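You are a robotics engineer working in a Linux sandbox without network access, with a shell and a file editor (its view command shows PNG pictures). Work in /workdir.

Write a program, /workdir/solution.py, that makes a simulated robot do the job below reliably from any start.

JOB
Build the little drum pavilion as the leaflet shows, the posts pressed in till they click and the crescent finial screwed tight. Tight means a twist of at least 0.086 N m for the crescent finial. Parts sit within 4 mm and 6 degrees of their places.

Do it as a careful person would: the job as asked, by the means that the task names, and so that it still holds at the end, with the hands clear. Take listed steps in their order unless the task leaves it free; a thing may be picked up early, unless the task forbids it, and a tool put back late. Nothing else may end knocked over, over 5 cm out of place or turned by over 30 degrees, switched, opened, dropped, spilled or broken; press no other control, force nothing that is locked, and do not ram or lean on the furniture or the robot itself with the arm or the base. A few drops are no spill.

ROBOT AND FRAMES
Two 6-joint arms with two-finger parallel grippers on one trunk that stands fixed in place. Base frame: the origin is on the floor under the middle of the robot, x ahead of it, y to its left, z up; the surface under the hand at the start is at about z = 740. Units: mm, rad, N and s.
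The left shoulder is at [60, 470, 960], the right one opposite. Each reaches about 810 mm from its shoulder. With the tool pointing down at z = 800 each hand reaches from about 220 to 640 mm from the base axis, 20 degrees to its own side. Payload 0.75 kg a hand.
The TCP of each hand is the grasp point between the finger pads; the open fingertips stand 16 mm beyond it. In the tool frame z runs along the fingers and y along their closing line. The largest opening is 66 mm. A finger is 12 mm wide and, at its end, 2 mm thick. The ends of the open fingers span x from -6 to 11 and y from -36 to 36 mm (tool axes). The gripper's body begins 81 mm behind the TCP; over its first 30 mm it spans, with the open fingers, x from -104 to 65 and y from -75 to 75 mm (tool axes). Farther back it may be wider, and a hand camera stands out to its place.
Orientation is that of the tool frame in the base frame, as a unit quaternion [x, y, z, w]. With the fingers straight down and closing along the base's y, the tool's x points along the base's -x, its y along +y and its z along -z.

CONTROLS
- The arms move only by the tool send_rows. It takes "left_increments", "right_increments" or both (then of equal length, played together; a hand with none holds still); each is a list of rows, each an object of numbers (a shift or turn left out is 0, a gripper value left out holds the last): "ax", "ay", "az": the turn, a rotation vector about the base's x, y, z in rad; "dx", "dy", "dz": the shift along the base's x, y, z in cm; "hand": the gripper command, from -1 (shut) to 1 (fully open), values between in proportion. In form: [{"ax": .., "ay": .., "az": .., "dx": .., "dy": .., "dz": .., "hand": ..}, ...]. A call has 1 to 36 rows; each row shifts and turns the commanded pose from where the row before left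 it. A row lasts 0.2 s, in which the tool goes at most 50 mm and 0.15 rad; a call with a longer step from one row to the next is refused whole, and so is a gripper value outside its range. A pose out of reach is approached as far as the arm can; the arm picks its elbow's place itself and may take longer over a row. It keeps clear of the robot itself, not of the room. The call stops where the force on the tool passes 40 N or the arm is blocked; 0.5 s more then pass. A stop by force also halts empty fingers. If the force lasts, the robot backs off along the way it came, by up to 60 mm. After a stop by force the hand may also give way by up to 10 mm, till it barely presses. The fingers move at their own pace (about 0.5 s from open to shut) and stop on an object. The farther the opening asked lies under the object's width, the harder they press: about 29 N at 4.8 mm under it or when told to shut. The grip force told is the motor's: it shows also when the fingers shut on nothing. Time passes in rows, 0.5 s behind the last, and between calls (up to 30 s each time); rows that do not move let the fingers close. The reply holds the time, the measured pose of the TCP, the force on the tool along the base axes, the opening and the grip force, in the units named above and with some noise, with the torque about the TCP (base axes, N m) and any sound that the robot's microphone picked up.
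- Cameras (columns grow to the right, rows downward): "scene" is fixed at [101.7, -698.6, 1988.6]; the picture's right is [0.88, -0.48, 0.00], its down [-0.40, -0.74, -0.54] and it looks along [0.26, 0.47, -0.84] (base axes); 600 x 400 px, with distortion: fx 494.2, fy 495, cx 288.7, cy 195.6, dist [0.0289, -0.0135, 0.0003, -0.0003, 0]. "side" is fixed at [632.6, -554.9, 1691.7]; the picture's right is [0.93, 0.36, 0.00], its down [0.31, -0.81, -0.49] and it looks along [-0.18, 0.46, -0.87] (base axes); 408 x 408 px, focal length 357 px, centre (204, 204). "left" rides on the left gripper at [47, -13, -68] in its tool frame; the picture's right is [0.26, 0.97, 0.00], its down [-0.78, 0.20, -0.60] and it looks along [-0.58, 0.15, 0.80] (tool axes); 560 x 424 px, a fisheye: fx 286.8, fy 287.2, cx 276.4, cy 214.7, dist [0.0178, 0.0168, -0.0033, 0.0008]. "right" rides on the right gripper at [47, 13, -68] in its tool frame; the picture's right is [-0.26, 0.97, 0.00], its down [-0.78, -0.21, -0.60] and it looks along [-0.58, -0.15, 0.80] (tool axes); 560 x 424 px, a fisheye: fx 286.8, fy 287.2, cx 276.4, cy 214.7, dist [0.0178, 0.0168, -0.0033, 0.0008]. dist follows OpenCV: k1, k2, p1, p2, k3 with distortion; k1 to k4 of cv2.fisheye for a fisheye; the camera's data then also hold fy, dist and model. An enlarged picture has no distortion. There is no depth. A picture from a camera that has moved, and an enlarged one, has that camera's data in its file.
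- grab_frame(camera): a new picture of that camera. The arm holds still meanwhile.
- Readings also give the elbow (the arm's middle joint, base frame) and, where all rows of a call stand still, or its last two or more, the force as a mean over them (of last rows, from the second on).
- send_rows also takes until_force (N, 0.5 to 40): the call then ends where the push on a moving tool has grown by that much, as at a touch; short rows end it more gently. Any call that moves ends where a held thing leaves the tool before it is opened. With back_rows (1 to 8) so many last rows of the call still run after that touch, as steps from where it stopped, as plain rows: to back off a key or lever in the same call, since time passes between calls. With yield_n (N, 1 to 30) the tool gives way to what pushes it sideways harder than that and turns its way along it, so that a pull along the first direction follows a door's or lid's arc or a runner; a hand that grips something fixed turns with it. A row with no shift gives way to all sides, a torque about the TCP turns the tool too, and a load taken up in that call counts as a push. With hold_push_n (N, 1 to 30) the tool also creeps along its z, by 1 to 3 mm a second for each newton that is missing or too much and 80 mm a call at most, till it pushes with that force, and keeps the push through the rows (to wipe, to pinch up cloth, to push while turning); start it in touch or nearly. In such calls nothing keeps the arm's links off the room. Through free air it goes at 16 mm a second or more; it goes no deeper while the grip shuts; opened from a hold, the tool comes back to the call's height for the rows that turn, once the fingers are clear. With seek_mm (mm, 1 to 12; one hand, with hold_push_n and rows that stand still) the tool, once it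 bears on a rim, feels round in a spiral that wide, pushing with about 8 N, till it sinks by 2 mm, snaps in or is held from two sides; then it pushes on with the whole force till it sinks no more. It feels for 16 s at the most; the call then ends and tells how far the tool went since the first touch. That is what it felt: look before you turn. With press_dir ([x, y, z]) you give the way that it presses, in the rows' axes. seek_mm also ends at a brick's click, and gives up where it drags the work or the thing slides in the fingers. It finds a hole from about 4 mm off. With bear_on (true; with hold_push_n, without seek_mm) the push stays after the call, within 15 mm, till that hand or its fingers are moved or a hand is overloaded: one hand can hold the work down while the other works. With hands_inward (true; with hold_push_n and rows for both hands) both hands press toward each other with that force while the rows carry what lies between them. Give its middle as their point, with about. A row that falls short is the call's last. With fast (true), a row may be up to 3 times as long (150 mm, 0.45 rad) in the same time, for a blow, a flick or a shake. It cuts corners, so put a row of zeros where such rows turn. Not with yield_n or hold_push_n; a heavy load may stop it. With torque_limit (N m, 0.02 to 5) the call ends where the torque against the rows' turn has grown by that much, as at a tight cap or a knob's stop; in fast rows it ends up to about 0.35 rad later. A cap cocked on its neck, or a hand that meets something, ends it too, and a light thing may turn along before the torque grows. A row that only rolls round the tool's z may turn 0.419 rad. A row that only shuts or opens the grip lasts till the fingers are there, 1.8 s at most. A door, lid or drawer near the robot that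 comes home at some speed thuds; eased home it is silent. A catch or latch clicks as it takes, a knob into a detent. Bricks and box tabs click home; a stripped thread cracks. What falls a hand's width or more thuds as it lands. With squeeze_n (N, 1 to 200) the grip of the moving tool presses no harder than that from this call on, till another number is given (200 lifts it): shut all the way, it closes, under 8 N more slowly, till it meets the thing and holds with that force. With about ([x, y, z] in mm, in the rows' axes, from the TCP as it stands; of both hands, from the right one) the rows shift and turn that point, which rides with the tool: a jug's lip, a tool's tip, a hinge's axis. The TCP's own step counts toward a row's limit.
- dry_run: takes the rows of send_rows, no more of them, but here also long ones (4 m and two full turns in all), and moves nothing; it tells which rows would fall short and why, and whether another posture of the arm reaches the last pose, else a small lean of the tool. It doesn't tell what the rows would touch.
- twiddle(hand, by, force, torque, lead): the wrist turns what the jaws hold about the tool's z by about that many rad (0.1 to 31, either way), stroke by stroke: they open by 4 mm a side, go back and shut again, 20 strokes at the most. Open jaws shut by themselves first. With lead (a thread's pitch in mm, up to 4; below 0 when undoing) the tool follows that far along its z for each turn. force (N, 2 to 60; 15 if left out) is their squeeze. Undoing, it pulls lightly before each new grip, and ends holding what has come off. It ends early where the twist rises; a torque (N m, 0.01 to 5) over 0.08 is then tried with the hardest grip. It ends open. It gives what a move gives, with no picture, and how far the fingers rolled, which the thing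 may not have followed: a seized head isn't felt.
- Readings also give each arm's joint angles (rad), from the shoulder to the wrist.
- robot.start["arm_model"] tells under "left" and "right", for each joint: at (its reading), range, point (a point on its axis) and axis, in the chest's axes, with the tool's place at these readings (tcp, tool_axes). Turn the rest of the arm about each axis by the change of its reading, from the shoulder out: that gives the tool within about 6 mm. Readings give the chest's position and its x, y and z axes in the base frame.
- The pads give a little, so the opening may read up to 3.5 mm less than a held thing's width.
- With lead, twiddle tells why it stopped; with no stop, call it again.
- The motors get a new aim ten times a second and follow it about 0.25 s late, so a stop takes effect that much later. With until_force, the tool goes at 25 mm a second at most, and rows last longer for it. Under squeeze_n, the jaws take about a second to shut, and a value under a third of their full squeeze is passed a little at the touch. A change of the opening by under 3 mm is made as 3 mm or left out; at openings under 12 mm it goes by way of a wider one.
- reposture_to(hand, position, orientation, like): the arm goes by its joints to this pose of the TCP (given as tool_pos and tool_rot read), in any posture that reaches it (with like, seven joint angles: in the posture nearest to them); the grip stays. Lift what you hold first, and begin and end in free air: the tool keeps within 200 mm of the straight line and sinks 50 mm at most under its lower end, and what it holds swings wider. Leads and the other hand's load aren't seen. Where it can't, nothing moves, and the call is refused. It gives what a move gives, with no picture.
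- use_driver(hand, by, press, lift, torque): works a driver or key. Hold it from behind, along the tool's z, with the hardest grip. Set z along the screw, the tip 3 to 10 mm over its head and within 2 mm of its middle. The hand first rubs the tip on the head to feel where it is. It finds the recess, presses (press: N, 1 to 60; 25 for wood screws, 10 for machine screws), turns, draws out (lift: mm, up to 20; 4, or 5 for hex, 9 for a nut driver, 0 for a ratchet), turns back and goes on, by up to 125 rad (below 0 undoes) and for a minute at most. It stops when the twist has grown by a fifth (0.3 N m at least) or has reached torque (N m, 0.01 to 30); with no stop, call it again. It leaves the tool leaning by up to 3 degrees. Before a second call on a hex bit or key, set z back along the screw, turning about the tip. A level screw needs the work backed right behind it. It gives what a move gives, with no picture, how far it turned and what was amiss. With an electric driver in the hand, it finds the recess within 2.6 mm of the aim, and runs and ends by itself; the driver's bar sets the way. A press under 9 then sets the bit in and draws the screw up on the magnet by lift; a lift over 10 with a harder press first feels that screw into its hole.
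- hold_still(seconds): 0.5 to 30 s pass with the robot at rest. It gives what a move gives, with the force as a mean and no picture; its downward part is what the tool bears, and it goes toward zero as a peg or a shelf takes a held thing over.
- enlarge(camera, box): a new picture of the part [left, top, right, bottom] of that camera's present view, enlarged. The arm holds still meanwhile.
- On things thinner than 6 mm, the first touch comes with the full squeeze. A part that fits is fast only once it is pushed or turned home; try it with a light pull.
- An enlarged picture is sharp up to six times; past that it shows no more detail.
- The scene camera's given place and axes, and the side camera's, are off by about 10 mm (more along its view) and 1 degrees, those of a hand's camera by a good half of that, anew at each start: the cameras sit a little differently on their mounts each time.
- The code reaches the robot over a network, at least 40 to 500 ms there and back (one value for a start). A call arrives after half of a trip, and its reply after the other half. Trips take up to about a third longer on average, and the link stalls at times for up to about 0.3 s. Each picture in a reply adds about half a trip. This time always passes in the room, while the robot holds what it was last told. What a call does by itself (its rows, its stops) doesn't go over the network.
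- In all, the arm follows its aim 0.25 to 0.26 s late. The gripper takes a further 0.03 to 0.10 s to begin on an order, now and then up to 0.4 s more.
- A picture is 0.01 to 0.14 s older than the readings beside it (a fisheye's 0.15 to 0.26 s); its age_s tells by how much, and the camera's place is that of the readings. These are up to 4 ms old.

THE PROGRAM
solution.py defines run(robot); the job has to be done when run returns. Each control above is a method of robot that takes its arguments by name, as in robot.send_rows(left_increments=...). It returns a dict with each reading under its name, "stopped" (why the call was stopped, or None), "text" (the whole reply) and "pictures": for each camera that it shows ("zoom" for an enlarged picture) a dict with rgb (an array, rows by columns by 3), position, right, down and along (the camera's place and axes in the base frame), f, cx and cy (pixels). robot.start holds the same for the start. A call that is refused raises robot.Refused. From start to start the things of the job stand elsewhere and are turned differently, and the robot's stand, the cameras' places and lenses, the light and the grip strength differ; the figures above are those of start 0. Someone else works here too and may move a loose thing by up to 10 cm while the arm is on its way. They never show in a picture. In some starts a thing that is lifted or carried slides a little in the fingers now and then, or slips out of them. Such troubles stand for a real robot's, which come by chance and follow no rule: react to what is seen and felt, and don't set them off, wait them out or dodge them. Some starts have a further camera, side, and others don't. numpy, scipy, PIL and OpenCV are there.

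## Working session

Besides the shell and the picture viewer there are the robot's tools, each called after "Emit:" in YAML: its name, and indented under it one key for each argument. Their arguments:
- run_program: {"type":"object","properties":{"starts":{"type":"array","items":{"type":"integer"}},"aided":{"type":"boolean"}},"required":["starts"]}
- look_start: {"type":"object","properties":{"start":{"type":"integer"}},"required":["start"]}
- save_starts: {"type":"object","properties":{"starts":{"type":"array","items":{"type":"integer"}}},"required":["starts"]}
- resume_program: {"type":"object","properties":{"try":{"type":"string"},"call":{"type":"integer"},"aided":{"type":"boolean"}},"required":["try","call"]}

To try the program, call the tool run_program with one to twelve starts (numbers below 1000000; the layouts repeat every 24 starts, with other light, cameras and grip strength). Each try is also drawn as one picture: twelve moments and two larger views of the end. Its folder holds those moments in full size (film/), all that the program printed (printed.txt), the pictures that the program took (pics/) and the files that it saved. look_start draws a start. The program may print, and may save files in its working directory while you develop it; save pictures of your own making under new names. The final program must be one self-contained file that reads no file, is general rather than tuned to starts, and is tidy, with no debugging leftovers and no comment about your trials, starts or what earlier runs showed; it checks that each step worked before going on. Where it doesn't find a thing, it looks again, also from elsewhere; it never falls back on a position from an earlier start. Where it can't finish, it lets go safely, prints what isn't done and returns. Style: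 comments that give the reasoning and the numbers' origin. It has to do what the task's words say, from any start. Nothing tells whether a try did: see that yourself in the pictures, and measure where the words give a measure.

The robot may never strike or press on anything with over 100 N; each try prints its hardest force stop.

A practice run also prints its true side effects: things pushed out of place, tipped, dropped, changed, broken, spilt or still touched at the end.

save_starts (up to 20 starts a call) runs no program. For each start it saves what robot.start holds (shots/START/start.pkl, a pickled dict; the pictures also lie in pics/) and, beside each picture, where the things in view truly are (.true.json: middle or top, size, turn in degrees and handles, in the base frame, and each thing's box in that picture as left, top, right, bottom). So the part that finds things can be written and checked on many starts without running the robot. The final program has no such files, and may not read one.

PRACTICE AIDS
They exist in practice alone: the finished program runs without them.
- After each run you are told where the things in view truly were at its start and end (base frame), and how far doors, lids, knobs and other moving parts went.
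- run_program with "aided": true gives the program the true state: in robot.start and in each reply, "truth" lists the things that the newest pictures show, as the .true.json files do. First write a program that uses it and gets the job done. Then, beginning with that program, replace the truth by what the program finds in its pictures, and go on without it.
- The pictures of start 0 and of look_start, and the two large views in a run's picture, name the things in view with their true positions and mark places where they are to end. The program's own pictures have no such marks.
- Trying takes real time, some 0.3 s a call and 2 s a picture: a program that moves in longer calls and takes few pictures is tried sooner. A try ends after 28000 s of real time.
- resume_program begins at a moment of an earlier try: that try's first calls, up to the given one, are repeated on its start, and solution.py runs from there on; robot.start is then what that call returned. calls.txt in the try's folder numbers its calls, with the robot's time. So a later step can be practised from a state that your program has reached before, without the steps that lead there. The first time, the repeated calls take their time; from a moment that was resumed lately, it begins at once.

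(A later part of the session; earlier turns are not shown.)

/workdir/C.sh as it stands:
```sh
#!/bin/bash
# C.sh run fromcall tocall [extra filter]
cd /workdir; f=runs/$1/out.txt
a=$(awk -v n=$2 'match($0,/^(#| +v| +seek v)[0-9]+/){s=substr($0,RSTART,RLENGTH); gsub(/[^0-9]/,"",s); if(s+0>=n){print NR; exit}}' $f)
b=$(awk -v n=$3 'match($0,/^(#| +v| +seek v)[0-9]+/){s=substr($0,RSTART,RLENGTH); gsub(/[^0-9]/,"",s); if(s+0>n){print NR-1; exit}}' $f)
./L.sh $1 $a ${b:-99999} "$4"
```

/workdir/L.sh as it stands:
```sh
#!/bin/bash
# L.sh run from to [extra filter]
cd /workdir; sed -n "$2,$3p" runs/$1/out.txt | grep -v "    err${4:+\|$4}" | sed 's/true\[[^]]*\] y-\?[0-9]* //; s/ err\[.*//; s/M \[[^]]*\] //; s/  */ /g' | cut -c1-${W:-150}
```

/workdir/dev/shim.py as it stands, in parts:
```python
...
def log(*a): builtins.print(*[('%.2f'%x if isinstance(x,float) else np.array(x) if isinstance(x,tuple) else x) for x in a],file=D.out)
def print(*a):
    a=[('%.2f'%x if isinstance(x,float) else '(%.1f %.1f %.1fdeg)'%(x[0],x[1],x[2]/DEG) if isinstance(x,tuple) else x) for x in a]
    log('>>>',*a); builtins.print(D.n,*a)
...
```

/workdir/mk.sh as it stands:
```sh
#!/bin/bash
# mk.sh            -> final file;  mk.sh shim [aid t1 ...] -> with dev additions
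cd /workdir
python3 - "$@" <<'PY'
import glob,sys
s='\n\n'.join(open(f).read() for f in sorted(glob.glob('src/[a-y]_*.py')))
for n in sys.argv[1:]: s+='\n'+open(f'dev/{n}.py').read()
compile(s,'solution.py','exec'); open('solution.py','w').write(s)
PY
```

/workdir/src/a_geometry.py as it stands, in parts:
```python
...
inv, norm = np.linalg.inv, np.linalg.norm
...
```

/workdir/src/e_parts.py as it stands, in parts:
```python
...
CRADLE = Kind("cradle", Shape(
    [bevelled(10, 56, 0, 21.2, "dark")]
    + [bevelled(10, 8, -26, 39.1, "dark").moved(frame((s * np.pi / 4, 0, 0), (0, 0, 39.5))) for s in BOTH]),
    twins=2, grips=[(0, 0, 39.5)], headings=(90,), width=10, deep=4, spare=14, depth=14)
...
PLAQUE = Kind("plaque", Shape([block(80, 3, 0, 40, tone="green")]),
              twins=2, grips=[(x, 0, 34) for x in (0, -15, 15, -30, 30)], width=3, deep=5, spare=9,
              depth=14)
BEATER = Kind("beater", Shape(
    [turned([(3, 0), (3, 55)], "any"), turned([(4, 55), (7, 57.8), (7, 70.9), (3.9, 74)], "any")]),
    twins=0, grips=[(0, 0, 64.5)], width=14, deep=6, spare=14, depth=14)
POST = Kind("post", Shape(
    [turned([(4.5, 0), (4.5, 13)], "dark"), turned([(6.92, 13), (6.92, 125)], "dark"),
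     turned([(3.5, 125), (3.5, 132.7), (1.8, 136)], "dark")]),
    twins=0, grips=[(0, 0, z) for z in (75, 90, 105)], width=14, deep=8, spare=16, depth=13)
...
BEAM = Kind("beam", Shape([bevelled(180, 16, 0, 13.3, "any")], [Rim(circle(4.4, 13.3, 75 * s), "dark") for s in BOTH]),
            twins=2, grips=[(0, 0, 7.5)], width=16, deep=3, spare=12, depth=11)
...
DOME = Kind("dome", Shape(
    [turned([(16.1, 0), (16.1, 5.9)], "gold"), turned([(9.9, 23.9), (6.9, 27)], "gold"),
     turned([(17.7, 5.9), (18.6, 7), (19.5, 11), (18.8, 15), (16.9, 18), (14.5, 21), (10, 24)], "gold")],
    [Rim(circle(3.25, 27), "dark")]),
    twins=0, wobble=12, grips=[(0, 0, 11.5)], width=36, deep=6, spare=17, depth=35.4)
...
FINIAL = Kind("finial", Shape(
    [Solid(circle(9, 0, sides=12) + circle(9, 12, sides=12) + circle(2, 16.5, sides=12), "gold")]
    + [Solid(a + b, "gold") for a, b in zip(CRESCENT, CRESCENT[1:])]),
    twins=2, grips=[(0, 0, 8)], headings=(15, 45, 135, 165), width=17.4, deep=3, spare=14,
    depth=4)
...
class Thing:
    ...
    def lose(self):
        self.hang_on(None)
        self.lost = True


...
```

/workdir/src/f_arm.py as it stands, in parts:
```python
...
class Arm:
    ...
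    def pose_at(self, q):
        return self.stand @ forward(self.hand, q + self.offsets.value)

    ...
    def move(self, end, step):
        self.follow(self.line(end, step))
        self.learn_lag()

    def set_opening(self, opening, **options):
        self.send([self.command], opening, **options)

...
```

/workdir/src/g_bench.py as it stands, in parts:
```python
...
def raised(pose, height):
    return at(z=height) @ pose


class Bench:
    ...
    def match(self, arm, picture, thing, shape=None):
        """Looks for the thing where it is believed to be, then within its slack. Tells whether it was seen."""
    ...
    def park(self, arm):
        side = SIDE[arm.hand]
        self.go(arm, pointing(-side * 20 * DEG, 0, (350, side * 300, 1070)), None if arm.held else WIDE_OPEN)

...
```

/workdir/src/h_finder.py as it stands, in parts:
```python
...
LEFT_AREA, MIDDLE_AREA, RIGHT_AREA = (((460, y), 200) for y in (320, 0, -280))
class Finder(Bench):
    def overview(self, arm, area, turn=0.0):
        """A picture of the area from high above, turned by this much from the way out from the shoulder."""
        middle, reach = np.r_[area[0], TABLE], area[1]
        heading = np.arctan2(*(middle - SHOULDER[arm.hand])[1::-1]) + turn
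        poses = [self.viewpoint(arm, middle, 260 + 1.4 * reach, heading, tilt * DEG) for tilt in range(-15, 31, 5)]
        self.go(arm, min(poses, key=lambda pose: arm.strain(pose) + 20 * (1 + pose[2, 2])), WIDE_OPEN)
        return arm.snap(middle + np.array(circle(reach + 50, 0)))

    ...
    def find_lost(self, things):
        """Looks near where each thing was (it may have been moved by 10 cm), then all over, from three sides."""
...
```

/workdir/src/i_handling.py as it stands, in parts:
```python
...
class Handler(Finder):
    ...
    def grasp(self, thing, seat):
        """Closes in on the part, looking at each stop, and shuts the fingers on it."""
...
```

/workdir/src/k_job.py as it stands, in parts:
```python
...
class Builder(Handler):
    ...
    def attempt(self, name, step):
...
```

```bash
cd /workdir && ls runs | tail -42 | tr '\n' ' '; echo; W=200 ./C.sh 028_start15 494 500 | head -20; echo; W=200 ./C.sh 028_start18 614 623 | head -20; echo; W=200 ./C.sh 012_start9 85 90 | head; W=200 ./C.sh 013_start2 213 219 | head -20;  W=200 ./C.sh 013_start8 274 278 | head -12
```

```text
020_start8 021_start8 022_start8 023_start8 024_start8 025_start8 026_start8 027_start8 028_start0 028_start15 028_start18 028_start7 029_start0 029_start10 029_start13 029_start3 030_start0 030_start1 030_start10 030_start11 030_start17 030_start19 030_start5 030_start6 031_start17 031_start19 031_start26 031_start27 031_start28 031_start32 031_start33 031_start38 031_start5 031_start6 032_start11 032_start17 032_start27 032_start33 033_start17 033_start27 033_start28 033_start5 
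 v494 r roof ok 0.97/150/0.7 d [-0.2 0.1 0.0 0.0 -0.2 -0.1] T0
#495 t777 r move/grasp 4 p [ 557.7 -284.7 808.9] F [1.8 0.0 2.1] o 53.8 0.1 
 v496 r roof ok 0.95/166/0.5 d [-0.1 0.1 0.0 -0.1 0.2 -0.3] T0
#497 t779 r set_opening/grasp 1 p [ 557.7 -284.7 808.4] F [-3.2 -1.5 5.8] o 33.1 33.0 
#498 t781 r move/pick 8 p [ 557.9 -284.6 831.1] F [ 3.2 0.1 -0.8] o 3.5 33.0 stopped in row 8 (right hand): the held thing left the tool; the commanded pose is now the measured one ['stopped in row 8 
#499 t782 r anchor/move 0 p [ 557.6 -284.6 831.1] F [-1.4 0.4 -1.5] o 3.5 33.4 
>>> put in a roof: the right arm was stopped: stopped in row 8 (right hand): the held thing left the tool; the commanded pose is now the measured one
#500 t783 r set_opening/back_off 1 p [ 558.2 -284.6 831.1] F [ 3.8 0.0 -1.3] o 11.4 0.0 

 v614 r roof ok 0.94/166/0.8 d [-0.2 0.0 -0.0 0.1 0.3 0.2] T0
#615 t903 r move/grasp 3 p [ 632.2 -295.5 810.1] F [ 6.1 0.7 -2.9] o 53.8 0.1 
 v616 r roof ok 0.95/169/0.6 d [-0.1 0.0 -0.0 -0.1 0.3 -0.2] T0
#617 t905 r set_opening/grasp 1 p [ 632.2 -295.3 810.5] F [7.1 0.3 0.0] o 33.3 33.1 
#618 t907 r move/pick 7 p [ 631.5 -296.1 832.5] F [ 4.8 0.3 -4.5] o 33.3 32.4 
 v619 r roof ok 0.90/145/0.3 d [-0.1 0.2 -0.0 0.1 0.2 -0.0] T0
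#620 t914 l go/face 22 p [494.2 184.5 910.6] F [-4.4 1.5 1.1] o 65.9 0.1 
#621 t920 r go/insert 21 p [ 608.8 -292.8 1013.0] F [-3.6 -0.9 -1.0] o 0.0 24.0 stopped in row 7 (right hand): the held thing left the tool; the commanded pose is now the measured one ['stopped in row
#622 t920 r anchor/go 0 p [ 608.7 -292.8 1013.0] F [8.3 0.9 1.8] o 0.0 23.6 
>>> put in a roof: the right arm was stopped: stopped in row 7 (right hand): the held thing left the tool; the commanded pose is now the measured one
#623 t922 r set_opening/back_off 1 p [ 608.8 -292.8 1013.1] F [-3.9 0.3 -1.0] o 8.0 0.0 

 v85 l drum ok 0.82/139/0.7 0.82/140/0.5 d [ 0.1 -0.1 -0.0 -0.2 -0.3 0.5] T0
#86 t123 l pick/put 5 p [420.2 313.2 783.4] F [-3.6 0.8 2.4] o 66.0 0.0 
 v87 l drum ok 0.79/129/0.6 0.77/126/0.3 d [-0.2 -0.1 -0.1 -0.2 -0.4 -0.0] T0
#88 t125 l set_opening/pick 1 p [421.3 312.6 783.5] F [-3.4 1.1 2.9] o 51.9 33.1 
#89 t128 l pick/put 7 p [424.4 306.8 821.4] F [2.0 0.6 1.5] o 0.0 25.4 stopped in row 7 (left hand): the held thing left the tool; the commanded pose is now the measured one ['stopped in row 7 (left h
>>> SETBACK the left arm was stopped: stopped in row 7 (left hand): the held thing left the tool; the commanded pose is now the measured one
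Traceback (most recent call last):
 File "solution.py", line 1284, in run
 try: (globals().get('trial') or _run)(Spy(robot))
 ~~~~~~~~~~~~~~~~~~~~~~~~~~~~~~~~^^^^^^^^^^^^
>>> post lowered True (1.7 1.7 0.1deg)
 miss 1.7 1.7 [ 0.0 -0.1 -0.1 -0.1 1.7 1.7]
#215 t335 l put/put 3 p [407.5 -7.9 847.6] F [ 3.3 -4.2 15.1] o 12.5 30.4 ['heard: snap']
#216 t337 l put/put 4 p [406.6 -5.8 843.8] F [ 3.5 -5.1 16.6] o 12.5 29.5 
#217 t338 l put/put 3 p [403.0 -0.0 827.0] F [ 4.4 -6.9 15.7] o 12.2 30.1 
#218 t340 l put/put 3 p [403.0 0.3 826.6] F [ 4.6 -6.9 21.7] o 12.2 30.3 
#219 t341 l put/put 3 p [398.2 4.3 817.9] F [ 0.2 -0.6 3.8] o 0.0 23.2 stopped in row 3 (left hand): the held thing left the tool; the commanded pose is now the measured one ['stopped in row 3 (left h
>>> SETBACK the left arm was stopped: stopped in row 3 (left hand): the held thing left the tool; the commanded pose is now the measured one
 v274 r base ok 0.98/123/0.3 d [ 0.0 -0.0 -0.1 0.1 0.2 -0.0] T0
 v274 r post ok 0.87/141/0.5 d [-0.0 -0.0 0.0 0.1 -0.2 -0.3] T2
 miss 2.0 1.8 [ 0.0 0.0 0.0 -0.7 1.9 1.8]
>>> post lowered False (2.0 1.8 0.0deg)
 miss 2.0 1.8 [ 0.0 0.0 0.0 -0.7 1.9 1.8]
#275 t464 l put/put 4 p [324.7 -75.8 869.4] F [ 3.2 -3.0 15.2] o 12.5 33.3 ['heard: snap']
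#276 t466 l put/put 4 p [324.1 -71.9 863.5] F [-0.1 -1.8 15.9] o 12.5 33.0 
#277 t468 l put/put 3 p [324.3 -68.7 851.6] F [ 3.9 -9.2 16.4] o 12.5 32.8 
#278 t469 l put/put 3 p [317.6 -56.6 824.4] F [-1.5 1.3 3.1] o 0.0 24.5 stopped in row 3 (left hand): the held thing left the tool; the commanded pose is now the measured one ['stopped in row 3 (left 
>>> SETBACK the left arm was stopped: stopped in row 3 (left hand): the held thing left the tool; the commanded pose is now the measured one
```

```bash
cd /workdir && ./mk.sh shim && df -h /workdir | tail -1
```

```text
/dev/vda        252G  8.5G   73G  11% /
```

Emit:
run_program:
  starts: [9,15,18,24,25,29,31,34,36,37,39,40]
  aided: true

```text
start 9: the program ran to its end; ended at 1180 s after 771 calls; force stops 0; side effects: none; picture: runs/034_start9/film.png
truly, at the start (base frame, mm): drum stand base middle [488.0, -42.0, 753.0], turned -91.0 degrees; drum cradle middle [530.0, 340.0, 783.0], turned -87.0 degrees; drum cradle middle [533.0, 280.0, 783.0], turned -87.0 degrees; little drum middle [419.0, 309.0, 774.0], turned -87.0 degrees; front plaque middle [420.0, 189.0, 768.0], turned -87.0 degrees; drum beater middle [536.0, 215.0, 785.0], turned -87.0 degrees; drum beater middle [539.0, 165.0, 785.0], turned -87.0 degrees; roof beam middle [355.0, -251.0, 754.0], turned 94.0 degrees; roof beam middle [404.0, -335.0, 754.0], turned -88.0 degrees; little roof middle [567.0, -331.0, 794.0], turned -88.0 degrees; little dome middle [449.0, -220.0, 761.0], turned -47.0 degrees; dark post middle [627.0, 350.0, 819.0], turned -87.0 degrees; dark post middle [630.0, 295.0, 819.0], turned -87.0 degrees; dark post middle [633.0, 240.0, 819.0], turned -87.0 degrees; dark post middle [635.0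, 185.0, 819.0], turned -87.0 degrees; crescent finial middle [458.0, -348.0, 765.0], turned -13.0 degrees
truly, at the end (base frame, mm): drum stand base middle [379.0, -26.0, 753.0], turned -120.0 degrees; drum cradle middle [391.0, -7.0, 787.0], turned -120.0 degrees; drum cradle middle [368.0, -47.0, 787.0], turned -120.0 degrees; little drum middle [379.0, -28.0, 835.0], turned -120.0 degrees; front plaque middle [328.0, 3.0, 772.0], turned -120.0 degrees; drum beater middle [377.0, 89.0, 789.0], turned -106.0 degrees; drum beater middle [278.0, -80.0, 789.0], turned -136.0 degrees; roof beam middle [410.0, -45.0, 885.0], turned 59.0 degrees; roof beam middle [348.0, -9.0, 885.0], turned -121.0 degrees; little roof middle [379.0, -27.0, 930.0], turned -122.0 degrees; little dome middle [378.0, -27.0, 954.0], turned -29.0 degrees; dark post middle [386.0, 57.0, 821.0], turned -149.0 degrees; dark post middle [448.0, 20.0, 821.0], turned 135.0 degrees; dark post middle [310.0, -73.0, 821.0], turned -136.0 degrees; dark post middle [373.0, -109.0, 821.0], turned -135.0 degrees; crescent finial middle [379.0, -27.0, 984.0], turned 35.0 degrees
756 the finial is tight: 0.17 N m

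start 15: the program ran to its end; ended at 1111 s after 828 calls; force stops 0; side effects: none; picture: runs/034_start15/film.png
truly, at the start (base frame, mm): drum stand base middle [447.0, 15.0, 753.0], turned -90.0 degrees; drum cradle middle [500.0, 383.0, 783.0], turned -87.0 degrees; drum cradle middle [503.0, 323.0, 783.0], turned -87.0 degrees; little drum middle [329.0, 368.0, 774.0], turned 111.0 degrees; front plaque middle [390.0, 232.0, 768.0], turned -87.0 degrees; drum beater middle [506.0, 258.0, 785.0], turned -87.0 degrees; drum beater middle [509.0, 208.0, 785.0], turned -87.0 degrees; roof beam middle [343.0, -287.0, 754.0], turned -89.0 degrees; roof beam middle [395.0, -286.0, 754.0], turned -89.0 degrees; little roof middle [558.0, -282.0, 794.0], turned -89.0 degrees; little dome middle [447.0, -235.0, 761.0], turned -89.0 degrees; dark post middle [597.0, 393.0, 819.0], turned -87.0 degrees; dark post middle [600.0, 338.0, 819.0], turned -87.0 degrees; dark post middle [603.0, 283.0, 819.0], turned -87.0 degrees; dark post middle [606.0, 228.0, 819.0], turned -87.0 degrees; crescent finial middle [455.0, -290.0, 765.0], turned -65.0 degrees
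truly, at the end (base frame, mm): drum stand base middle [363.0, 11.0, 753.0], turned -91.0 degrees; drum cradle middle [364.0, 34.0, 787.0], turned -91.0 degrees; drum cradle middle [363.0, -12.0, 787.0], turned -91.0 degrees; little drum middle [363.0, 12.0, 835.0], turned 89.0 degrees; front plaque middle [303.0, 12.0, 772.0], turned -91.0 degrees; drum beater middle [305.0, 111.0, 789.0], turned -122.0 degrees; drum beater middle [301.0, -86.0, 789.0], turned -107.0 degrees; roof beam middle [399.0, 9.0, 885.0], turned 88.0 degrees; roof beam middle [327.0, 13.0, 885.0], turned -92.0 degrees; little roof middle [363.0, 12.0, 930.0], turned -93.0 degrees; little dome middle [363.0, 12.0, 954.0], turned -84.0 degrees; dark post middle [329.0, 87.0, 821.0], turned -122.0 degrees; dark post middle [401.0, 85.0, 821.0], turned -155.0 degrees; dark post middle [325.0, -63.0, 821.0], turned 149.0 degrees; dark post middle [397.0, -65.0, 821.0], turned -151.0 degrees; crescent finial middle [363.0, 12.0, 984.0], turned -110.0 degrees
814 the finial is tight: 0.16 N m

start 18: the program ran to its end; ended at 1116 s after 793 calls; force stops 0; side effects: none; picture: runs/034_start18/film.png
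truly, at the start (base frame, mm): drum stand base middle [491.0, 0.0, 753.0], turned -103.0 degrees; drum cradle middle [568.0, 375.0, 783.0], turned -88.0 degrees; drum cradle middle [570.0, 315.0, 783.0], turned -88.0 degrees; little drum middle [456.0, 346.0, 774.0], turned -88.0 degrees; front plaque middle [455.0, 226.0, 768.0], turned -88.0 degrees; drum beater middle [572.0, 250.0, 785.0], turned -88.0 degrees; drum beater middle [573.0, 200.0, 785.0], turned -88.0 degrees; roof beam middle [390.0, -287.0, 754.0], turned -92.0 degrees; roof beam middle [442.0, -289.0, 754.0], turned -92.0 degrees; little roof middle [632.0, -292.0, 794.0], turned 78.0 degrees; little dome middle [497.0, -201.0, 761.0], turned -22.0 degrees; dark post middle [665.0, 383.0, 819.0], turned -88.0 degrees; dark post middle [667.0, 328.0, 819.0], turned -88.0 degrees; dark post middle [669.0, 273.0, 819.0], turned -88.0 degrees; dark post middle [670.0, 218.0, 819.0], turned -88.0 degrees; crescent finial middle [501.0, -292.0, 765.0], turned -90.0 degrees
truly, at the end (base frame, mm): drum stand base middle [421.0, 11.0, 753.0], turned -100.0 degrees; drum cradle middle [424.0, 33.0, 787.0], turned -100.0 degrees; drum cradle middle [417.0, -12.0, 787.0], turned -100.0 degrees; little drum middle [420.0, 10.0, 835.0], turned -100.0 degrees; front plaque middle [363.0, 20.0, 772.0], turned -100.0 degrees; drum beater middle [377.0, 117.0, 789.0], turned -114.0 degrees; drum beater middle [345.0, -75.0, 789.0], turned -128.0 degrees; roof beam middle [385.0, 17.0, 885.0], turned -100.0 degrees; roof beam middle [456.0, 5.0, 885.0], turned -100.0 degrees; little roof middle [421.0, 12.0, 930.0], turned 79.0 degrees; little dome middle [422.0, 12.0, 954.0], turned -5.0 degrees; dark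 post middle [398.0, 91.0, 821.0], turned -114.0 degrees; dark post middle [469.0, 79.0, 821.0], turned 156.0 degrees; dark post middle [373.0, -57.0, 821.0], turned -114.0 degrees; dark post middle [444.0, -69.0, 821.0], turned -129.0 degrees; crescent finial middle [421.0, 12.0, 984.0], turned -123.0 degrees
773 the finial is tight: 0.17 N m

start 24: the program ran to its end; ended at 1404 s after 875 calls; force stops 0; side effects: none; picture: runs/034_start24/film.png
truly, at the start (base frame, mm): drum stand base middle [420.0, -99.0, 753.0], turned 165.0 degrees; drum cradle middle [506.0, 283.0, 783.0], turned -80.0 degrees; drum cradle middle [516.0, 223.0, 783.0], turned -80.0 degrees; little drum middle [419.0, 442.0, 767.0], turned 17.0 degrees; front plaque middle [414.0, 120.0, 768.0], turned -80.0 degrees; drum beater middle [526.0, 159.0, 785.0], turned -80.0 degrees; drum beater middle [535.0, 110.0, 785.0], turned -80.0 degrees; roof beam middle [352.0, -380.0, 754.0], turned -90.0 degrees; roof beam middle [404.0, -380.0, 754.0], turned -90.0 degrees; little roof middle [567.0, -380.0, 794.0], turned -90.0 degrees; little dome middle [429.0, -242.0, 758.0], turned -168.0 degrees; dark post middle [601.0, 304.0, 819.0], turned -80.0 degrees; dark post middle [610.0, 249.0, 819.0], turned -80.0 degrees; dark post middle [619.0, 195.0, 819.0], turned -80.0 degrees; dark post middle [628.0, 141.0, 819.0], turned -80.0 degrees; crescent finial middle [452.0, -392.0, 765.0], turned 115.0 degrees
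truly, at the end (base frame, mm): drum stand base middle [374.0, -87.0, 753.0], turned -110.0 degrees; drum cradle middle [383.0, -66.0, 787.0], turned -110.0 degrees; drum cradle middle [367.0, -109.0, 787.0], turned -110.0 degrees; little drum middle [375.0, -87.0, 835.0], turned -110.0 degrees; front plaque middle [318.0, -68.0, 772.0], turned -110.0 degrees; drum beater middle [351.0, 26.0, 789.0], turned -106.0 degrees; drum beater middle [285.0, -159.0, 789.0], turned -98.0 degrees; roof beam middle [341.0, -75.0, 885.0], turned -111.0 degrees; roof beam middle [408.0, -100.0, 885.0], turned -111.0 degrees; little roof middle [375.0, -86.0, 930.0], turned -112.0 degrees; little dome middle [375.0, -86.0, 954.0], turned 72.0 degrees; dark post middle [366.0, -4.0, 821.0], turned -125.0 degrees; dark post middle [434.0, -29.0, 821.0], turned 145.0 degrees; dark post middle [315.0, -145.0, 821.0], turned -130.0 degrees; dark post middle [383.0, -170.0, 821.0], turned -126.0 degrees; crescent finial middle [375.0, -86.0, 984.0], turned -136.0 degrees
56 set the base in reach: the base isn't where it was
860 the finial is tight: 0.19 N m

start 25: the program ran to its end; ended at 1245 s after 899 calls; force stops 0; side effects: none; picture: runs/034_start25/film.png
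truly, at the start (base frame, mm): drum stand base middle [527.0, 86.0, 753.0], turned 8.0 degrees; drum cradle middle [587.0, 484.0, 783.0], turned -90.0 degrees; drum cradle middle [587.0, 424.0, 783.0], turned -90.0 degrees; little drum middle [428.0, 468.0, 774.0], turned -106.0 degrees; front plaque middle [469.0, 339.0, 768.0], turned -90.0 degrees; drum beater middle [587.0, 359.0, 785.0], turned -90.0 degrees; drum beater middle [586.0, 309.0, 785.0], turned -90.0 degrees; roof beam middle [428.0, -195.0, 754.0], turned -91.0 degrees; roof beam middle [480.0, -196.0, 754.0], turned -91.0 degrees; little roof middle [619.0, -303.0, 794.0], turned -89.0 degrees; little dome middle [554.0, -81.0, 761.0], turned -95.0 degrees; dark post middle [685.0, 488.0, 819.0], turned -90.0 degrees; dark post middle [684.0, 433.0, 819.0], turned -90.0 degrees; dark post middle [684.0, 378.0, 819.0], turned -90.0 degrees; dark post middle [684.0, 323.0, 819.0], turned -90.0 degrees; crescent finial middle [528.0, -201.0, 765.0], turned 166.0 degrees
truly, at the end (base frame, mm): drum stand base middle [446.0, 85.0, 753.0], turned -110.0 degrees; drum cradle middle [454.0, 107.0, 787.0], turned -110.0 degrees; drum cradle middle [438.0, 64.0, 787.0], turned -110.0 degrees; little drum middle [446.0, 85.0, 835.0], turned 70.0 degrees; front plaque middle [390.0, 107.0, 772.0], turned -110.0 degrees; drum beater middle [424.0, 198.0, 789.0], turned -111.0 degrees; drum beater middle [355.0, 15.0, 789.0], turned -126.0 degrees; roof beam middle [412.0, 99.0, 885.0], turned -111.0 degrees; roof beam middle [479.0, 72.0, 885.0], turned -111.0 degrees; little roof middle [446.0, 85.0, 930.0], turned -112.0 degrees; little dome middle [447.0, 84.0, 954.0], turned -90.0 degrees;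 dark post middle [438.0, 168.0, 821.0], turned -141.0 degrees; dark post middle [506.0, 143.0, 821.0], turned 145.0 degrees; dark post middle [386.0, 28.0, 821.0], turned -112.0 degrees; dark post middle [454.0, 3.0, 821.0], turned -143.0 degrees; crescent finial middle [446.0, 85.0, 984.0], turned -136.0 degrees
881 the finial is tight: 0.21 N m

start 29: the program ran to its end; ended at 1529 s after 814 calls; force stops 0; side effects: none; picture: runs/034_start29/film.png
truly, at the start (base frame, mm): drum stand base middle [392.0, -109.0, 753.0], turned 71.0 degrees; drum cradle middle [487.0, 293.0, 783.0], turned -88.0 degrees; drum cradle middle [490.0, 233.0, 783.0], turned -88.0 degrees; little drum middle [376.0, 264.0, 774.0], turned -88.0 degrees; front plaque middle [376.0, 144.0, 768.0], turned -88.0 degrees; drum beater middle [492.0, 168.0, 785.0], turned -88.0 degrees; drum beater middle [494.0, 118.0, 785.0], turned -88.0 degrees; roof beam middle [331.0, -393.0, 754.0], turned -64.0 degrees; roof beam middle [404.0, -380.0, 754.0], turned -90.0 degrees; little roof middle [567.0, -380.0, 794.0], turned -90.0 degrees; little dome middle [457.0, -330.0, 761.0], turned -90.0 degrees; dark post middle [585.0, 302.0, 819.0], turned -88.0 degrees; dark post middle [587.0, 247.0, 819.0], turned -88.0 degrees; dark post middle [589.0, 192.0, 819.0], turned -88.0 degrees; dark post middle [591.0, 137.0, 819.0], turned -88.0 degrees; crescent finial middle [445.0, -412.0, 765.0], turned -89.0 degrees
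truly, at the end (base frame, mm): drum stand base middle [359.0, -59.0, 753.0], turned -102.0 degrees; drum cradle middle [364.0, -37.0, 787.0], turned -102.0 degrees; drum cradle middle [354.0, -82.0, 787.0], turned -102.0 degrees; little drum middle [359.0, -60.0, 835.0], turned -102.0 degrees; front plaque middle [301.0, -47.0, 772.0], turned -102.0 degrees; drum beater middle [320.0, 50.0, 789.0], turned -102.0 degrees; drum beater middle [280.0, -143.0, 789.0], turned -101.0 degrees; roof beam middle [394.0, -67.0, 885.0], turned 77.0 degrees; roof beam middle [323.0, -51.0, 885.0], turned -103.0 degrees; little roof middle [359.0, -58.0, 930.0], turned -104.0 degrees; little dome middle [359.0, -57.0, 954.0], turned -29.0 degrees; dark post middle [339.0, 22.0, 821.0], turned -116.0 degrees; dark post middle [409.0, 7.0, 821.0], turned 141.0 degrees; dark post middle [308.0, -125.0, 821.0], turned -116.0 degrees; dark post middle [378.0, -140.0, 821.0], turned -132.0 degrees; crescent finial middle [359.0, -58.0, 984.0], turned -124.0 degrees
33 set the base in reach: the base isn't where it was
799 the finial is tight: 0.18 N m

start 31: the program ran to its end; ended at 1493 s after 1032 calls; force stops 0; side effects: none; picture: runs/034_start31/film.png
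truly, at the start (base frame, mm): drum stand base middle [539.0, -31.0, 753.0], turned 19.0 degrees; drum cradle middle [551.0, 335.0, 783.0], turned -90.0 degrees; drum cradle middle [550.0, 275.0, 783.0], turned -90.0 degrees; little drum middle [453.0, 368.0, 775.0], turned -155.0 degrees; front plaque middle [432.0, 191.0, 768.0], turned -90.0 degrees; drum beater middle [550.0, 210.0, 785.0], turned -90.0 degrees; drum beater middle [549.0, 160.0, 785.0], turned -90.0 degrees; roof beam middle [402.0, -330.0, 754.0], turned -90.0 degrees; roof beam middle [454.0, -330.0, 754.0], turned -90.0 degrees; little roof middle [617.0, -330.0, 794.0], turned -90.0 degrees; little dome middle [430.0, -196.0, 759.0], turned 110.0 degrees; dark post middle [648.0, 339.0, 819.0], turned -90.0 degrees; dark post middle [648.0, 284.0, 819.0], turned -90.0 degrees; dark post middle [647.0, 229.0, 819.0], turned -90.0 degrees; dark post middle [647.0, 174.0, 819.0], turned -90.0 degrees; crescent finial middle [508.0, -316.0, 765.0], turned -173.0 degrees
truly, at the end (base frame, mm): drum stand base middle [414.0, -27.0, 753.0], turned -119.0 degrees; drum cradle middle [426.0, -7.0, 787.0], turned -118.0 degrees; drum cradle middle [404.0, -47.0, 787.0], turned -118.0 degrees; little drum middle [414.0, -28.0, 835.0], turned 62.0 degrees; front plaque middle [362.0, 1.0, 772.0], turned -119.0 degrees; drum beater middle [407.0, 88.0, 789.0], turned -97.0 degrees; drum beater middle [315.0, -84.0, 789.0], turned -135.0 degrees; roof beam middle [383.0, -9.0, 885.0], turned -119.0 degrees; roof beam middle [446.0, -44.0, 885.0], turned -119.0 degrees; little roof middle [414.0, -27.0, 930.0], turned -120.0 degrees; little dome middle [415.0, -27.0, 954.0], turned -19.0 degrees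; dark post middle [418.0, 56.0, 821.0], turned -133.0 degrees; dark post middle [482.0, 22.0, 821.0], turned -147.0 degrees; dark post middle [347.0, -75.0, 821.0], turned -134.0 degrees; dark post middle [410.0, -110.0, 821.0], turned -133.0 degrees; crescent finial middle [414.0, -27.0, 984.0], turned -147.0 degrees
1014 the finial is tight: 0.19 N m

start 34: the program ran to its end; ended at 1503 s after 876 calls; force stops 0; side effects: none; picture: runs/034_start34/film.png
truly, at the start (base frame, mm): drum stand base middle [471.0, -38.0, 753.0], turned 155.0 degrees; drum cradle middle [496.0, 331.0, 783.0], turned -94.0 degrees; drum cradle middle [492.0, 271.0, 783.0], turned -94.0 degrees; little drum middle [367.0, 369.0, 774.0], turned 12.0 degrees; front plaque middle [369.0, 195.0, 768.0], turned -94.0 degrees; drum beater middle [487.0, 206.0, 785.0], turned -94.0 degrees; drum beater middle [484.0, 157.0, 785.0], turned -94.0 degrees; roof beam middle [340.0, -325.0, 754.0], turned -93.0 degrees; roof beam middle [392.0, -327.0, 754.0], turned -93.0 degrees; little roof middle [555.0, -335.0, 794.0], turned -93.0 degrees; little dome middle [367.0, -192.0, 759.0], turned 11.0 degrees; dark post middle [594.0, 329.0, 819.0], turned -94.0 degrees; dark post middle [590.0, 274.0, 819.0], turned -94.0 degrees; dark post middle [586.0, 219.0, 819.0], turned -94.0 degrees; dark post middle [582.0, 164.0, 819.0], turned -94.0 degrees; crescent finial middle [436.0, -307.0, 765.0], turned -164.0 degrees
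truly, at the end (base frame, mm): drum stand base middle [356.0, -1.0, 753.0], turned -88.0 degrees; drum cradle middle [355.0, 22.0, 787.0], turned -88.0 degrees; drum cradle middle [357.0, -25.0, 787.0], turned -88.0 degrees; little drum middle [356.0, -1.0, 835.0], turned -88.0 degrees; front plaque middle [297.0, -3.0, 772.0], turned -88.0 degrees; drum beater middle [292.0, 95.0, 789.0], turned -120.0 degrees; drum beater middle [298.0, -100.0, 789.0], turned -133.0 degrees; roof beam middle [391.0, 0.0, 885.0], turned 92.0 degrees; roof beam middle [320.0, -2.0, 885.0], turned -89.0 degrees; little roof middle [356.0, -1.0, 930.0], turned -90.0 degrees; little dome middle [356.0, -1.0, 954.0], turned 22.0 degrees; dark post middle [317.0, 73.0, 821.0], turned -134.0 degrees; dark post middle [389.0, 75.0, 821.0], turned 137.0 degrees; dark post middle [322.0, -77.0, 821.0], turned 152.0 degrees; dark post middle [394.0, -75.0, 821.0], turned -133.0 degrees; crescent finial middle [356.0, -1.0, 984.0], turned -113.0 degrees
543 put in a dome: the dome isn't where it was
862 the finial is tight: 0.19 N m

start 36: the program ran to its end; ended at 1300 s after 842 calls; force stops 0; side effects: none; picture: runs/034_start36/film.png
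truly, at the start (base frame, mm): drum stand base middle [495.0, 55.0, 753.0], turned -146.0 degrees; drum cradle middle [472.0, 424.0, 783.0], turned -88.0 degrees; drum cradle middle [474.0, 364.0, 783.0], turned -88.0 degrees; little drum middle [345.0, 440.0, 774.0], turned 19.0 degrees; front plaque middle [360.0, 275.0, 768.0], turned -88.0 degrees; drum beater middle [477.0, 300.0, 785.0], turned -88.0 degrees; drum beater middle [479.0, 250.0, 785.0], turned -88.0 degrees; roof beam middle [339.0, -223.0, 754.0], turned -90.0 degrees; roof beam middle [391.0, -223.0, 754.0], turned -90.0 degrees; little roof middle [554.0, -222.0, 794.0], turned -90.0 degrees; little dome middle [453.0, -182.0, 761.0], turned 17.0 degrees; dark post middle [569.0, 433.0, 819.0], turned -88.0 degrees; dark post middle [571.0, 379.0, 819.0], turned -88.0 degrees; dark post middle [574.0, 324.0, 819.0], turned -88.0 degrees; dark post middle [576.0, 269.0, 819.0], turned -88.0 degrees; crescent finial middle [463.0, -261.0, 765.0], turned 144.0 degrees
truly, at the end (base frame, mm): drum stand base middle [353.0, 29.0, 753.0], turned -87.0 degrees; drum cradle middle [352.0, 51.0, 787.0], turned 93.0 degrees; drum cradle middle [354.0, 5.0, 787.0], turned -87.0 degrees; little drum middle [353.0, 29.0, 835.0], turned -87.0 degrees; front plaque middle [293.0, 25.0, 772.0], turned -87.0 degrees; drum beater middle [287.0, 123.0, 789.0], turned -107.0 degrees; drum beater middle [298.0, -72.0, 789.0], turned -132.0 degrees; roof beam middle [317.0, 27.0, 885.0], turned -88.0 degrees; roof beam middle [389.0, 30.0, 885.0], turned -88.0 degrees; little roof middle [353.0, 29.0, 930.0], turned -89.0 degrees; little dome middle [353.0, 29.0, 954.0], turned 24.0 degrees; dark post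 middle [313.0, 102.0, 821.0], turned -147.0 degrees; dark post middle [385.0, 105.0, 821.0], turned 139.0 degrees; dark post middle [320.0, -48.0, 821.0], turned 123.0 degrees; dark post middle [392.0, -45.0, 821.0], turned -162.0 degrees; crescent finial middle [353.0, 29.0, 984.0], turned 63.0 degrees
828 the finial is tight: 0.25 N m

start 37: the program ran to its end; ended at 1156 s after 866 calls; force stops 0; side effects: none; picture: runs/034_start37/film.png
truly, at the start (base frame, mm): drum stand base middle [438.0, 12.0, 753.0], turned 142.0 degrees; drum cradle middle [478.0, 380.0, 783.0], turned -87.0 degrees; drum cradle middle [482.0, 320.0, 783.0], turned -87.0 degrees; little drum middle [313.0, 380.0, 774.0], turned 51.0 degrees; front plaque middle [370.0, 228.0, 768.0], turned -87.0 degrees; drum beater middle [486.0, 255.0, 785.0], turned -87.0 degrees; drum beater middle [489.0, 206.0, 785.0], turned -87.0 degrees; roof beam middle [297.0, -268.0, 754.0], turned -91.0 degrees; roof beam middle [349.0, -269.0, 754.0], turned -91.0 degrees; little roof middle [512.0, -271.0, 794.0], turned -91.0 degrees; little dome middle [403.0, -220.0, 761.0], turned -91.0 degrees; dark post middle [575.0, 391.0, 819.0], turned -87.0 degrees; dark post middle [579.0, 336.0, 819.0], turned -87.0 degrees; dark post middle [582.0, 281.0, 819.0], turned -87.0 degrees; dark post middle [585.0, 226.0, 819.0], turned -87.0 degrees; crescent finial middle [396.0, -280.0, 765.0], turned -129.0 degrees
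truly, at the end (base frame, mm): drum stand base middle [355.0, 6.0, 753.0], turned -89.0 degrees; drum cradle middle [355.0, 29.0, 787.0], turned 91.0 degrees; drum cradle middle [356.0, -18.0, 787.0], turned -89.0 degrees; little drum middle [355.0, 6.0, 835.0], turned -89.0 degrees; front plaque middle [296.0, 4.0, 772.0], turned -89.0 degrees; drum beater middle [292.0, 103.0, 789.0], turned -119.0 degrees; drum beater middle [297.0, -93.0, 789.0], turned -135.0 degrees; roof beam middle [391.0, 6.0, 885.0], turned 91.0 degrees; roof beam middle [319.0, 5.0, 885.0], turned -90.0 degrees; little roof middle [355.0, 5.0, 930.0], turned -90.0 degrees; little dome middle [355.0, 6.0, 954.0], turned -89.0 degrees; dark post middle [318.0, 80.0, 821.0], turned -134.0 degrees; dark post middle [389.0, 82.0, 821.0], turned -134.0 degrees; dark post middle [321.0, -70.0, 821.0], turned 151.0 degrees; dark post middle [393.0, -68.0, 821.0], turned -148.0 degrees; crescent finial middle [355.0, 5.0, 984.0], turned -113.0 degrees
852 the finial is tight: 0.19 N m

start 39: the program ran to its end; ended at 1162 s after 861 calls; force stops 0; side effects: none; picture: runs/034_start39/film.png
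truly, at the start (base frame, mm): drum stand base middle [447.0, 15.0, 753.0], turned -90.0 degrees; drum cradle middle [500.0, 383.0, 783.0], turned -87.0 degrees; drum cradle middle [503.0, 323.0, 783.0], turned -87.0 degrees; little drum middle [329.0, 368.0, 774.0], turned 111.0 degrees; front plaque middle [390.0, 232.0, 768.0], turned -87.0 degrees; drum beater middle [506.0, 258.0, 785.0], turned -87.0 degrees; drum beater middle [509.0, 208.0, 785.0], turned -87.0 degrees; roof beam middle [343.0, -287.0, 754.0], turned -89.0 degrees; roof beam middle [395.0, -286.0, 754.0], turned -89.0 degrees; little roof middle [558.0, -282.0, 794.0], turned -89.0 degrees; little dome middle [447.0, -235.0, 761.0], turned -89.0 degrees; dark post middle [597.0, 393.0, 819.0], turned -87.0 degrees; dark post middle [600.0, 338.0, 819.0], turned -87.0 degrees; dark post middle [603.0, 283.0, 819.0], turned -87.0 degrees; dark post middle [606.0, 228.0, 819.0], turned -87.0 degrees; crescent finial middle [455.0, -290.0, 765.0], turned -65.0 degrees
truly, at the end (base frame, mm): drum stand base middle [352.0, 6.0, 753.0], turned -91.0 degrees; drum cradle middle [353.0, 29.0, 787.0], turned -92.0 degrees; drum cradle middle [351.0, -17.0, 787.0], turned -92.0 degrees; little drum middle [352.0, 6.0, 835.0], turned 88.0 degrees; front plaque middle [293.0, 7.0, 772.0], turned 89.0 degrees; drum beater middle [294.0, 105.0, 789.0], turned -121.0 degrees; drum beater middle [289.0, -90.0, 789.0], turned -108.0 degrees; roof beam middle [317.0, 8.0, 885.0], turned -92.0 degrees; roof beam middle [388.0, 5.0, 885.0], turned -92.0 degrees; little roof middle [352.0, 7.0, 930.0], turned -93.0 degrees; little dome middle [352.0, 7.0, 954.0], turned -71.0 degrees; dark post middle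 [318.0, 82.0, 821.0], turned -121.0 degrees; dark post middle [390.0, 80.0, 821.0], turned -136.0 degrees; dark post middle [314.0, -68.0, 821.0], turned 148.0 degrees; dark post middle [386.0, -70.0, 821.0], turned -151.0 degrees; crescent finial middle [352.0, 7.0, 984.0], turned -110.0 degrees
847 the finial is tight: 0.17 N m

start 40: the program ran to its end; ended at 1178 s after 842 calls; force stops 0; side effects: none; picture: runs/034_start40/film.png
truly, at the start (base frame, mm): drum stand base middle [442.0, 62.0, 753.0], turned -102.0 degrees; drum cradle middle [476.0, 448.0, 783.0], turned -100.0 degrees; drum cradle middle [465.0, 389.0, 783.0], turned -100.0 degrees; little drum middle [304.0, 422.0, 774.0], turned -98.0 degrees; front plaque middle [335.0, 326.0, 768.0], turned -100.0 degrees; drum beater middle [454.0, 325.0, 785.0], turned -100.0 degrees; drum beater middle [445.0, 275.0, 785.0], turned -100.0 degrees; roof beam middle [302.0, -230.0, 754.0], turned -90.0 degrees; roof beam middle [354.0, -230.0, 754.0], turned -90.0 degrees; little roof middle [560.0, -314.0, 792.0], turned 84.0 degrees; little dome middle [403.0, -114.0, 761.0], turned -80.0 degrees; dark post middle [573.0, 436.0, 819.0], turned -100.0 degrees; dark post middle [563.0, 381.0, 819.0], turned -100.0 degrees; dark post middle [554.0, 327.0, 819.0], turned -100.0 degrees; dark post middle [544.0, 273.0, 819.0], turned -100.0 degrees; crescent finial middle [407.0, -280.0, 765.0], turned 90.0 degrees
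truly, at the end (base frame, mm): drum stand base middle [356.0, 74.0, 753.0], turned -91.0 degrees; drum cradle middle [356.0, 97.0, 787.0], turned -90.0 degrees; drum cradle middle [356.0, 50.0, 787.0], turned -90.0 degrees; little drum middle [356.0, 72.0, 835.0], turned -90.0 degrees; front plaque middle [297.0, 75.0, 772.0], turned -90.0 degrees; drum beater middle [297.0, 173.0, 789.0], turned -136.0 degrees; drum beater middle [294.0, -23.0, 789.0], turned -140.0 degrees; roof beam middle [392.0, 74.0, 885.0], turned -91.0 degrees; roof beam middle [320.0, 75.0, 885.0], turned 89.0 degrees; little roof middle [356.0, 75.0, 930.0], turned 88.0 degrees; little dome middle [356.0, 75.0, 954.0], turned -89.0 degrees; dark post middle [321.0, 149.0, 821.0], turned -136.0 degrees; dark post middle [393.0, 148.0, 821.0], turned 135.0 degrees; dark post middle [319.0, -1.0, 821.0], turned -165.0 degrees; dark post middle [391.0, -2.0, 821.0], turned 165.0 degrees; crescent finial middle [356.0, 75.0, 984.0], turned 69.0 degrees
828 the finial is tight: 0.17 N m
```

```bash
cd /workdir && cat > dev/slides.py <<'E'
import re,glob,sys,numpy as np
for f in sorted(glob.glob('runs/%s/out.txt'%sys.argv[1])):
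    held=None; last=''
    for l in open(f):
        m=re.match(r'#(\d+) t\d+ (\w) (\S+)',l)
        if m:
            if 'pinch' in m[3]: held=m[2]
            if 'let_go' in m[3] or 'enter' in m[3]: held=None
            if m[2]==held: last=m[3]
        m=re.match(r'  v(\d+) (\w) (\w+) (ok|NO) (.*) d \[(.*?)\]',l)
        if m and m[2]==held and m[3]!='base' and not (m[3]=='roof' and 'dome' in step or m[3]=='roof' and 'finial' in step) and 'plumb' not in last:
            d=np.array(m[6].split(),float)
            if np.linalg.norm(d[3:])>float(sys.argv[2]) or np.linalg.norm(d[:2])>float(sys.argv[3]) or m[4]=='NO': print(f.split('/')[1],m[1],last,m[3],m[4],m[5],d)
        if l.startswith('STEP'): step=l
E
python3 dev/slides.py '03[134]*' 2.5 4 | cut -c1-170 | head -50
```

```text
033_start27 116 move/pick cradle ok 0.82/110/2.0 0.85/114/1.1 [-2.2 -1.5  0.5  1.3 -3.   0.6]
033_start27 118 go/insert cradle ok 0.76/71/2.0 0.98/90/1.6 [ 2.   1.3 -0.6 -1.6  2.7 -0. ]
033_start28 116 move/pick cradle ok 0.75/94/2.2 0.79/104/1.4 [-1.   1.   1.4 -2.1 -0.7  1.6]
033_start28 326 move/pick post ok 0.91/192/1.3 [-0.1  0.7  0.2 -2.2 -1.2  0.6]
033_start5 505 move/pick beam ok 0.96/198/2.4 [-0.1 -2.9 -0.4 -0.6 -0.3  3.7]
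034_start15 116 move/pick cradle ok 0.82/111/2.5 0.81/111/1.3 [-2.3 -1.6  0.7  1.1 -4.   2.1]
034_start15 119 go/insert cradle ok 0.76/71/0.6 0.97/85/2.0 [ 2.   1.1 -0.7 -1.7  3.5 -1.4]
034_start15 184 move/line_up plaque ok 0.58/59/0.5 0.75/83/1.4 [-1.3  3.7  0.4 -3.3 -0.8 -1.9]
034_start18 92 move/pick cradle ok 0.61/72/1.4 0.72/87/1.0 [ 2.  -0.1 -0.6 -1.1  2.   2.3]
034_start18 95 go/insert cradle ok 0.82/94/1.0 0.92/134/1.4 [-1.5 -0.8  0.5  1.2 -2.3  1. ]
034_start18 227 move/line_up beater ok 0.90/173/3.8 [-0.2 -2.5 -0.3  3.5  0.4  1.5]
034_start24 240 go/insert beater ok 0.80/117/0.5 0.93/134/1.9 [ 5.4 -2.9  0.1  3.   5.5  0.8]
034_start24 243 move/line_up beater ok 0.71/106/2.4 0.88/127/1.1 [ 1.9 -2.5  0.1  3.9  3.6 -0.4]
034_start25 129 move/pick cradle ok 0.80/103/1.5 0.82/108/0.9 [-1.5 -0.9  0.3  1.  -2.2  1.3]
034_start25 132 go/insert cradle ok 0.72/68/2.1 1.00/92/1.8 [ 1.5  1.7 -0.5 -2.   1.9  0.3]
034_start25 313 move/pick post ok 0.82/174/1.8 0.83/175/1.0 [ 3.2  0.4  0.  -1.8  5.2  0.5]
034_start29 75 move/pick cradle ok 0.71/123/2.0 0.68/79/0.7 [ 2.2  1.4  0.2 -0.8  3.2  0.7]
034_start29 105 move/pick cradle ok 0.74/92/2.3 0.76/86/1.1 [-0.1  1.5  1.2 -0.4 -1.6  2.5]
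034_start29 311 move/line_up post ok 0.96/199/1.7 [ 1.3 -1.8 -0.1  4.3  3.4  1.5]
034_start29 314 move/line_up post ok 0.95/190/1.2 [ 0.9 -1.3 -0.3  2.8  2.   0.5]
034_start31 112 move/pick cradle ok 0.93/127/2.7 [-0.8  1.1  2.3 -1.5 -2.8  1. ]
034_start31 741 move/pick finial NO 0.53/88/2.3 0.59/98/1.6 [-0. -0.  0.  0.  0.  0.]
034_start34 84 go/insert cradle ok 0.82/88/3.9 0.81/87/1.7 [ 1.   0.5  0.1  0.2 -1.   3. ]
034_start34 114 move/pick cradle ok 0.65/84/1.0 0.78/115/1.9 [-3.4 -2.  -0.4  1.6 -6.6  3.3]
034_start34 117 go/insert cradle ok 0.70/95/1.7 0.96/90/2.6 [ 3.1  1.4 -0.  -2.   5.9 -2.3]
034_start34 261 move/line_up beater ok 0.97/206/4.6 0.97/207/1.4 [ 0.2 -3.4  0.8  4.5  0.2  1. ]
034_start36 85 move/pick cradle ok 0.63/80/0.8 0.77/105/2.0 [-2.7 -2.4  0.8  3.4 -4.8  2.7]
034_start36 88 go/insert cradle ok 0.63/51/0.7 0.99/74/2.9 [ 2.1  1.9 -0.9 -2.8  3.7 -1.4]
034_start36 114 move/pick cradle ok 0.64/76/0.8 0.81/105/1.6 [-1.2 -2.8  0.3  2.7 -2.   1.4]
034_start36 117 go/insert cradle ok 0.48/29/1.1 0.84/48/2.4 [-0.8 -1.4 -1.5  2.2 -1.5 -1.1]
034_start37 83 move/pick cradle ok 0.49/45/1.0 0.67/68/2.2 [-1.6 -2.9  0.3  4.8 -2.   0.7]
034_start37 86 go/insert cradle ok 0.38/26/0.3 0.97/64/3.2 [ 1.4  3.6 -0.4 -3.8  1.6  0.9]
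034_start37 113 move/pick cradle ok 0.58/61/0.6 0.81/91/1.6 [-2.1 -2.6  0.5  2.7 -2.6  0.6]
034_start37 116 go/insert cradle ok 0.00/0/0.0 0.86/32/2.4 [-1.8 -2.5 -1.3  2.6 -2.4  0.3]
034_start37 247 move/line_up beater ok 0.99/183/4.8 0.99/183/1.2 [ 0.6 -3.5  0.2  3.9  0.3  0.9]
034_start37 524 move/pick beam ok 0.95/189/1.9 [-0.5 -2.1  0.6  1.4  0.5 -2.3]
034_start39 441 go/insert post ok 0.78/102/0.9 0.91/118/0.9 [-0.2  0.1 -0.   0.1  0.  -2.8]
034_start40 76 move/pick cradle ok 0.80/109/2.2 0.80/109/1.2 [-2.7 -1.   0.6  1.8 -3.9 -0.3]
034_start40 79 go/insert cradle ok 0.62/54/2.9 0.99/83/1.5 [ 2.4  1.4 -0.5 -1.5  2.9  0.9]
034_start40 209 move/line_up beater ok 0.63/119/3.6 0.94/170/1.5 [ 1.2 -3.1 -0.3  2.7 -0.  -0.3]
034_start9 64 move/pick cradle ok 0.61/79/0.9 0.73/79/1.9 [ 4.6  1.6  0.2 -2.1  7.9 -1.2]
034_start9 97 move/pick cradle ok 0.81/105/2.7 0.80/103/1.6 [-3.4 -1.6  0.4  2.3 -3.2 -1.3]
034_start9 99 go/insert cradle ok 0.61/51/0.8 0.98/79/1.9 [ 3.   2.1 -0.4 -2.   3.1  2. ]
034_start9 362 move/pick post ok 0.93/136/1.2 [ 1.9 -0.5 -0.2  1.8  2.3 -0.4]
034_start9 473 go/insert roof ok 0.22/48/1.5 0.92/196/1.6 [-0.3 -0.1 -0.1  0.  -0.3 -4.7]
```

```bash
cd /workdir && grep -h "left the tool" runs/028_start1[58]/out.txt runs/012_start9/out.txt | grep "^#" | sed 's/.*measured one \[/[/' | cut -c1-400; grep -c thud runs/028_start1[58]/out.txt runs/012_start9/out.txt; grep -l thud runs/*/out.txt; grep -o "heard: [a-z, ]*" -h runs/03[134]*/out.txt | sort | uniq -c
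```

```text
['stopped in row 8 (right hand): the held thing left the tool; the commanded pose is now the measured one']
['stopped in row 7 (right hand): the held thing left the tool; the commanded pose is now the measured one']
['stopped in row 7 (left hand): the held thing left the tool; the commanded pose is now the measured one']
runs/028_start15/out.txt:0
runs/028_start18/out.txt:0
runs/012_start9/out.txt:0
runs/012_start15/out.txt
runs/022_start8/out.txt
runs/031_start5/out.txt
     97 heard: snap
      1 heard: thud
      1 heard: thud, thud
```

```bash
cd /workdir && cat > dev/t9.py <<'E'
# drop every part from a small height to see how it comes to lie
def trial(robot):
    b=Builder(robot); b.attempt(*b.steps[0]); b.find_lost([t for t in b.things if t is not b.tray])
    rng=np.random.default_rng(int(robot.start['left_tool_pos'][0]*10))
    for kind in (CRADLE,CRADLE,PLAQUE,BEATER,BEATER,POST,POST,BEAM,BEAM,DOME,FINIAL):
        t=next(t for t in b.things if t.kind is kind and t.known)
        try:
            arm=b.grasp(t,raised(t.pose,60))
            h=rng.uniform(25,65); arm.move(raised(arm.pose_at(arm.aim),h),6)
            arm.held=None; t.lose(); arm.set_opening(min(66,kind.opening+10)); arm.move(raised(arm.pose_at(arm.aim),60),10); log('DROP',kind.name,h)
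        except Setback as e: print(kind.name,e); t.lose()
    for arm,area in zip(b.arms,(LEFT_AREA,RIGHT_AREA)): b.overview(arm,area); b.park(arm)
E
./mk.sh shim t9
```

```text
(no output)
```

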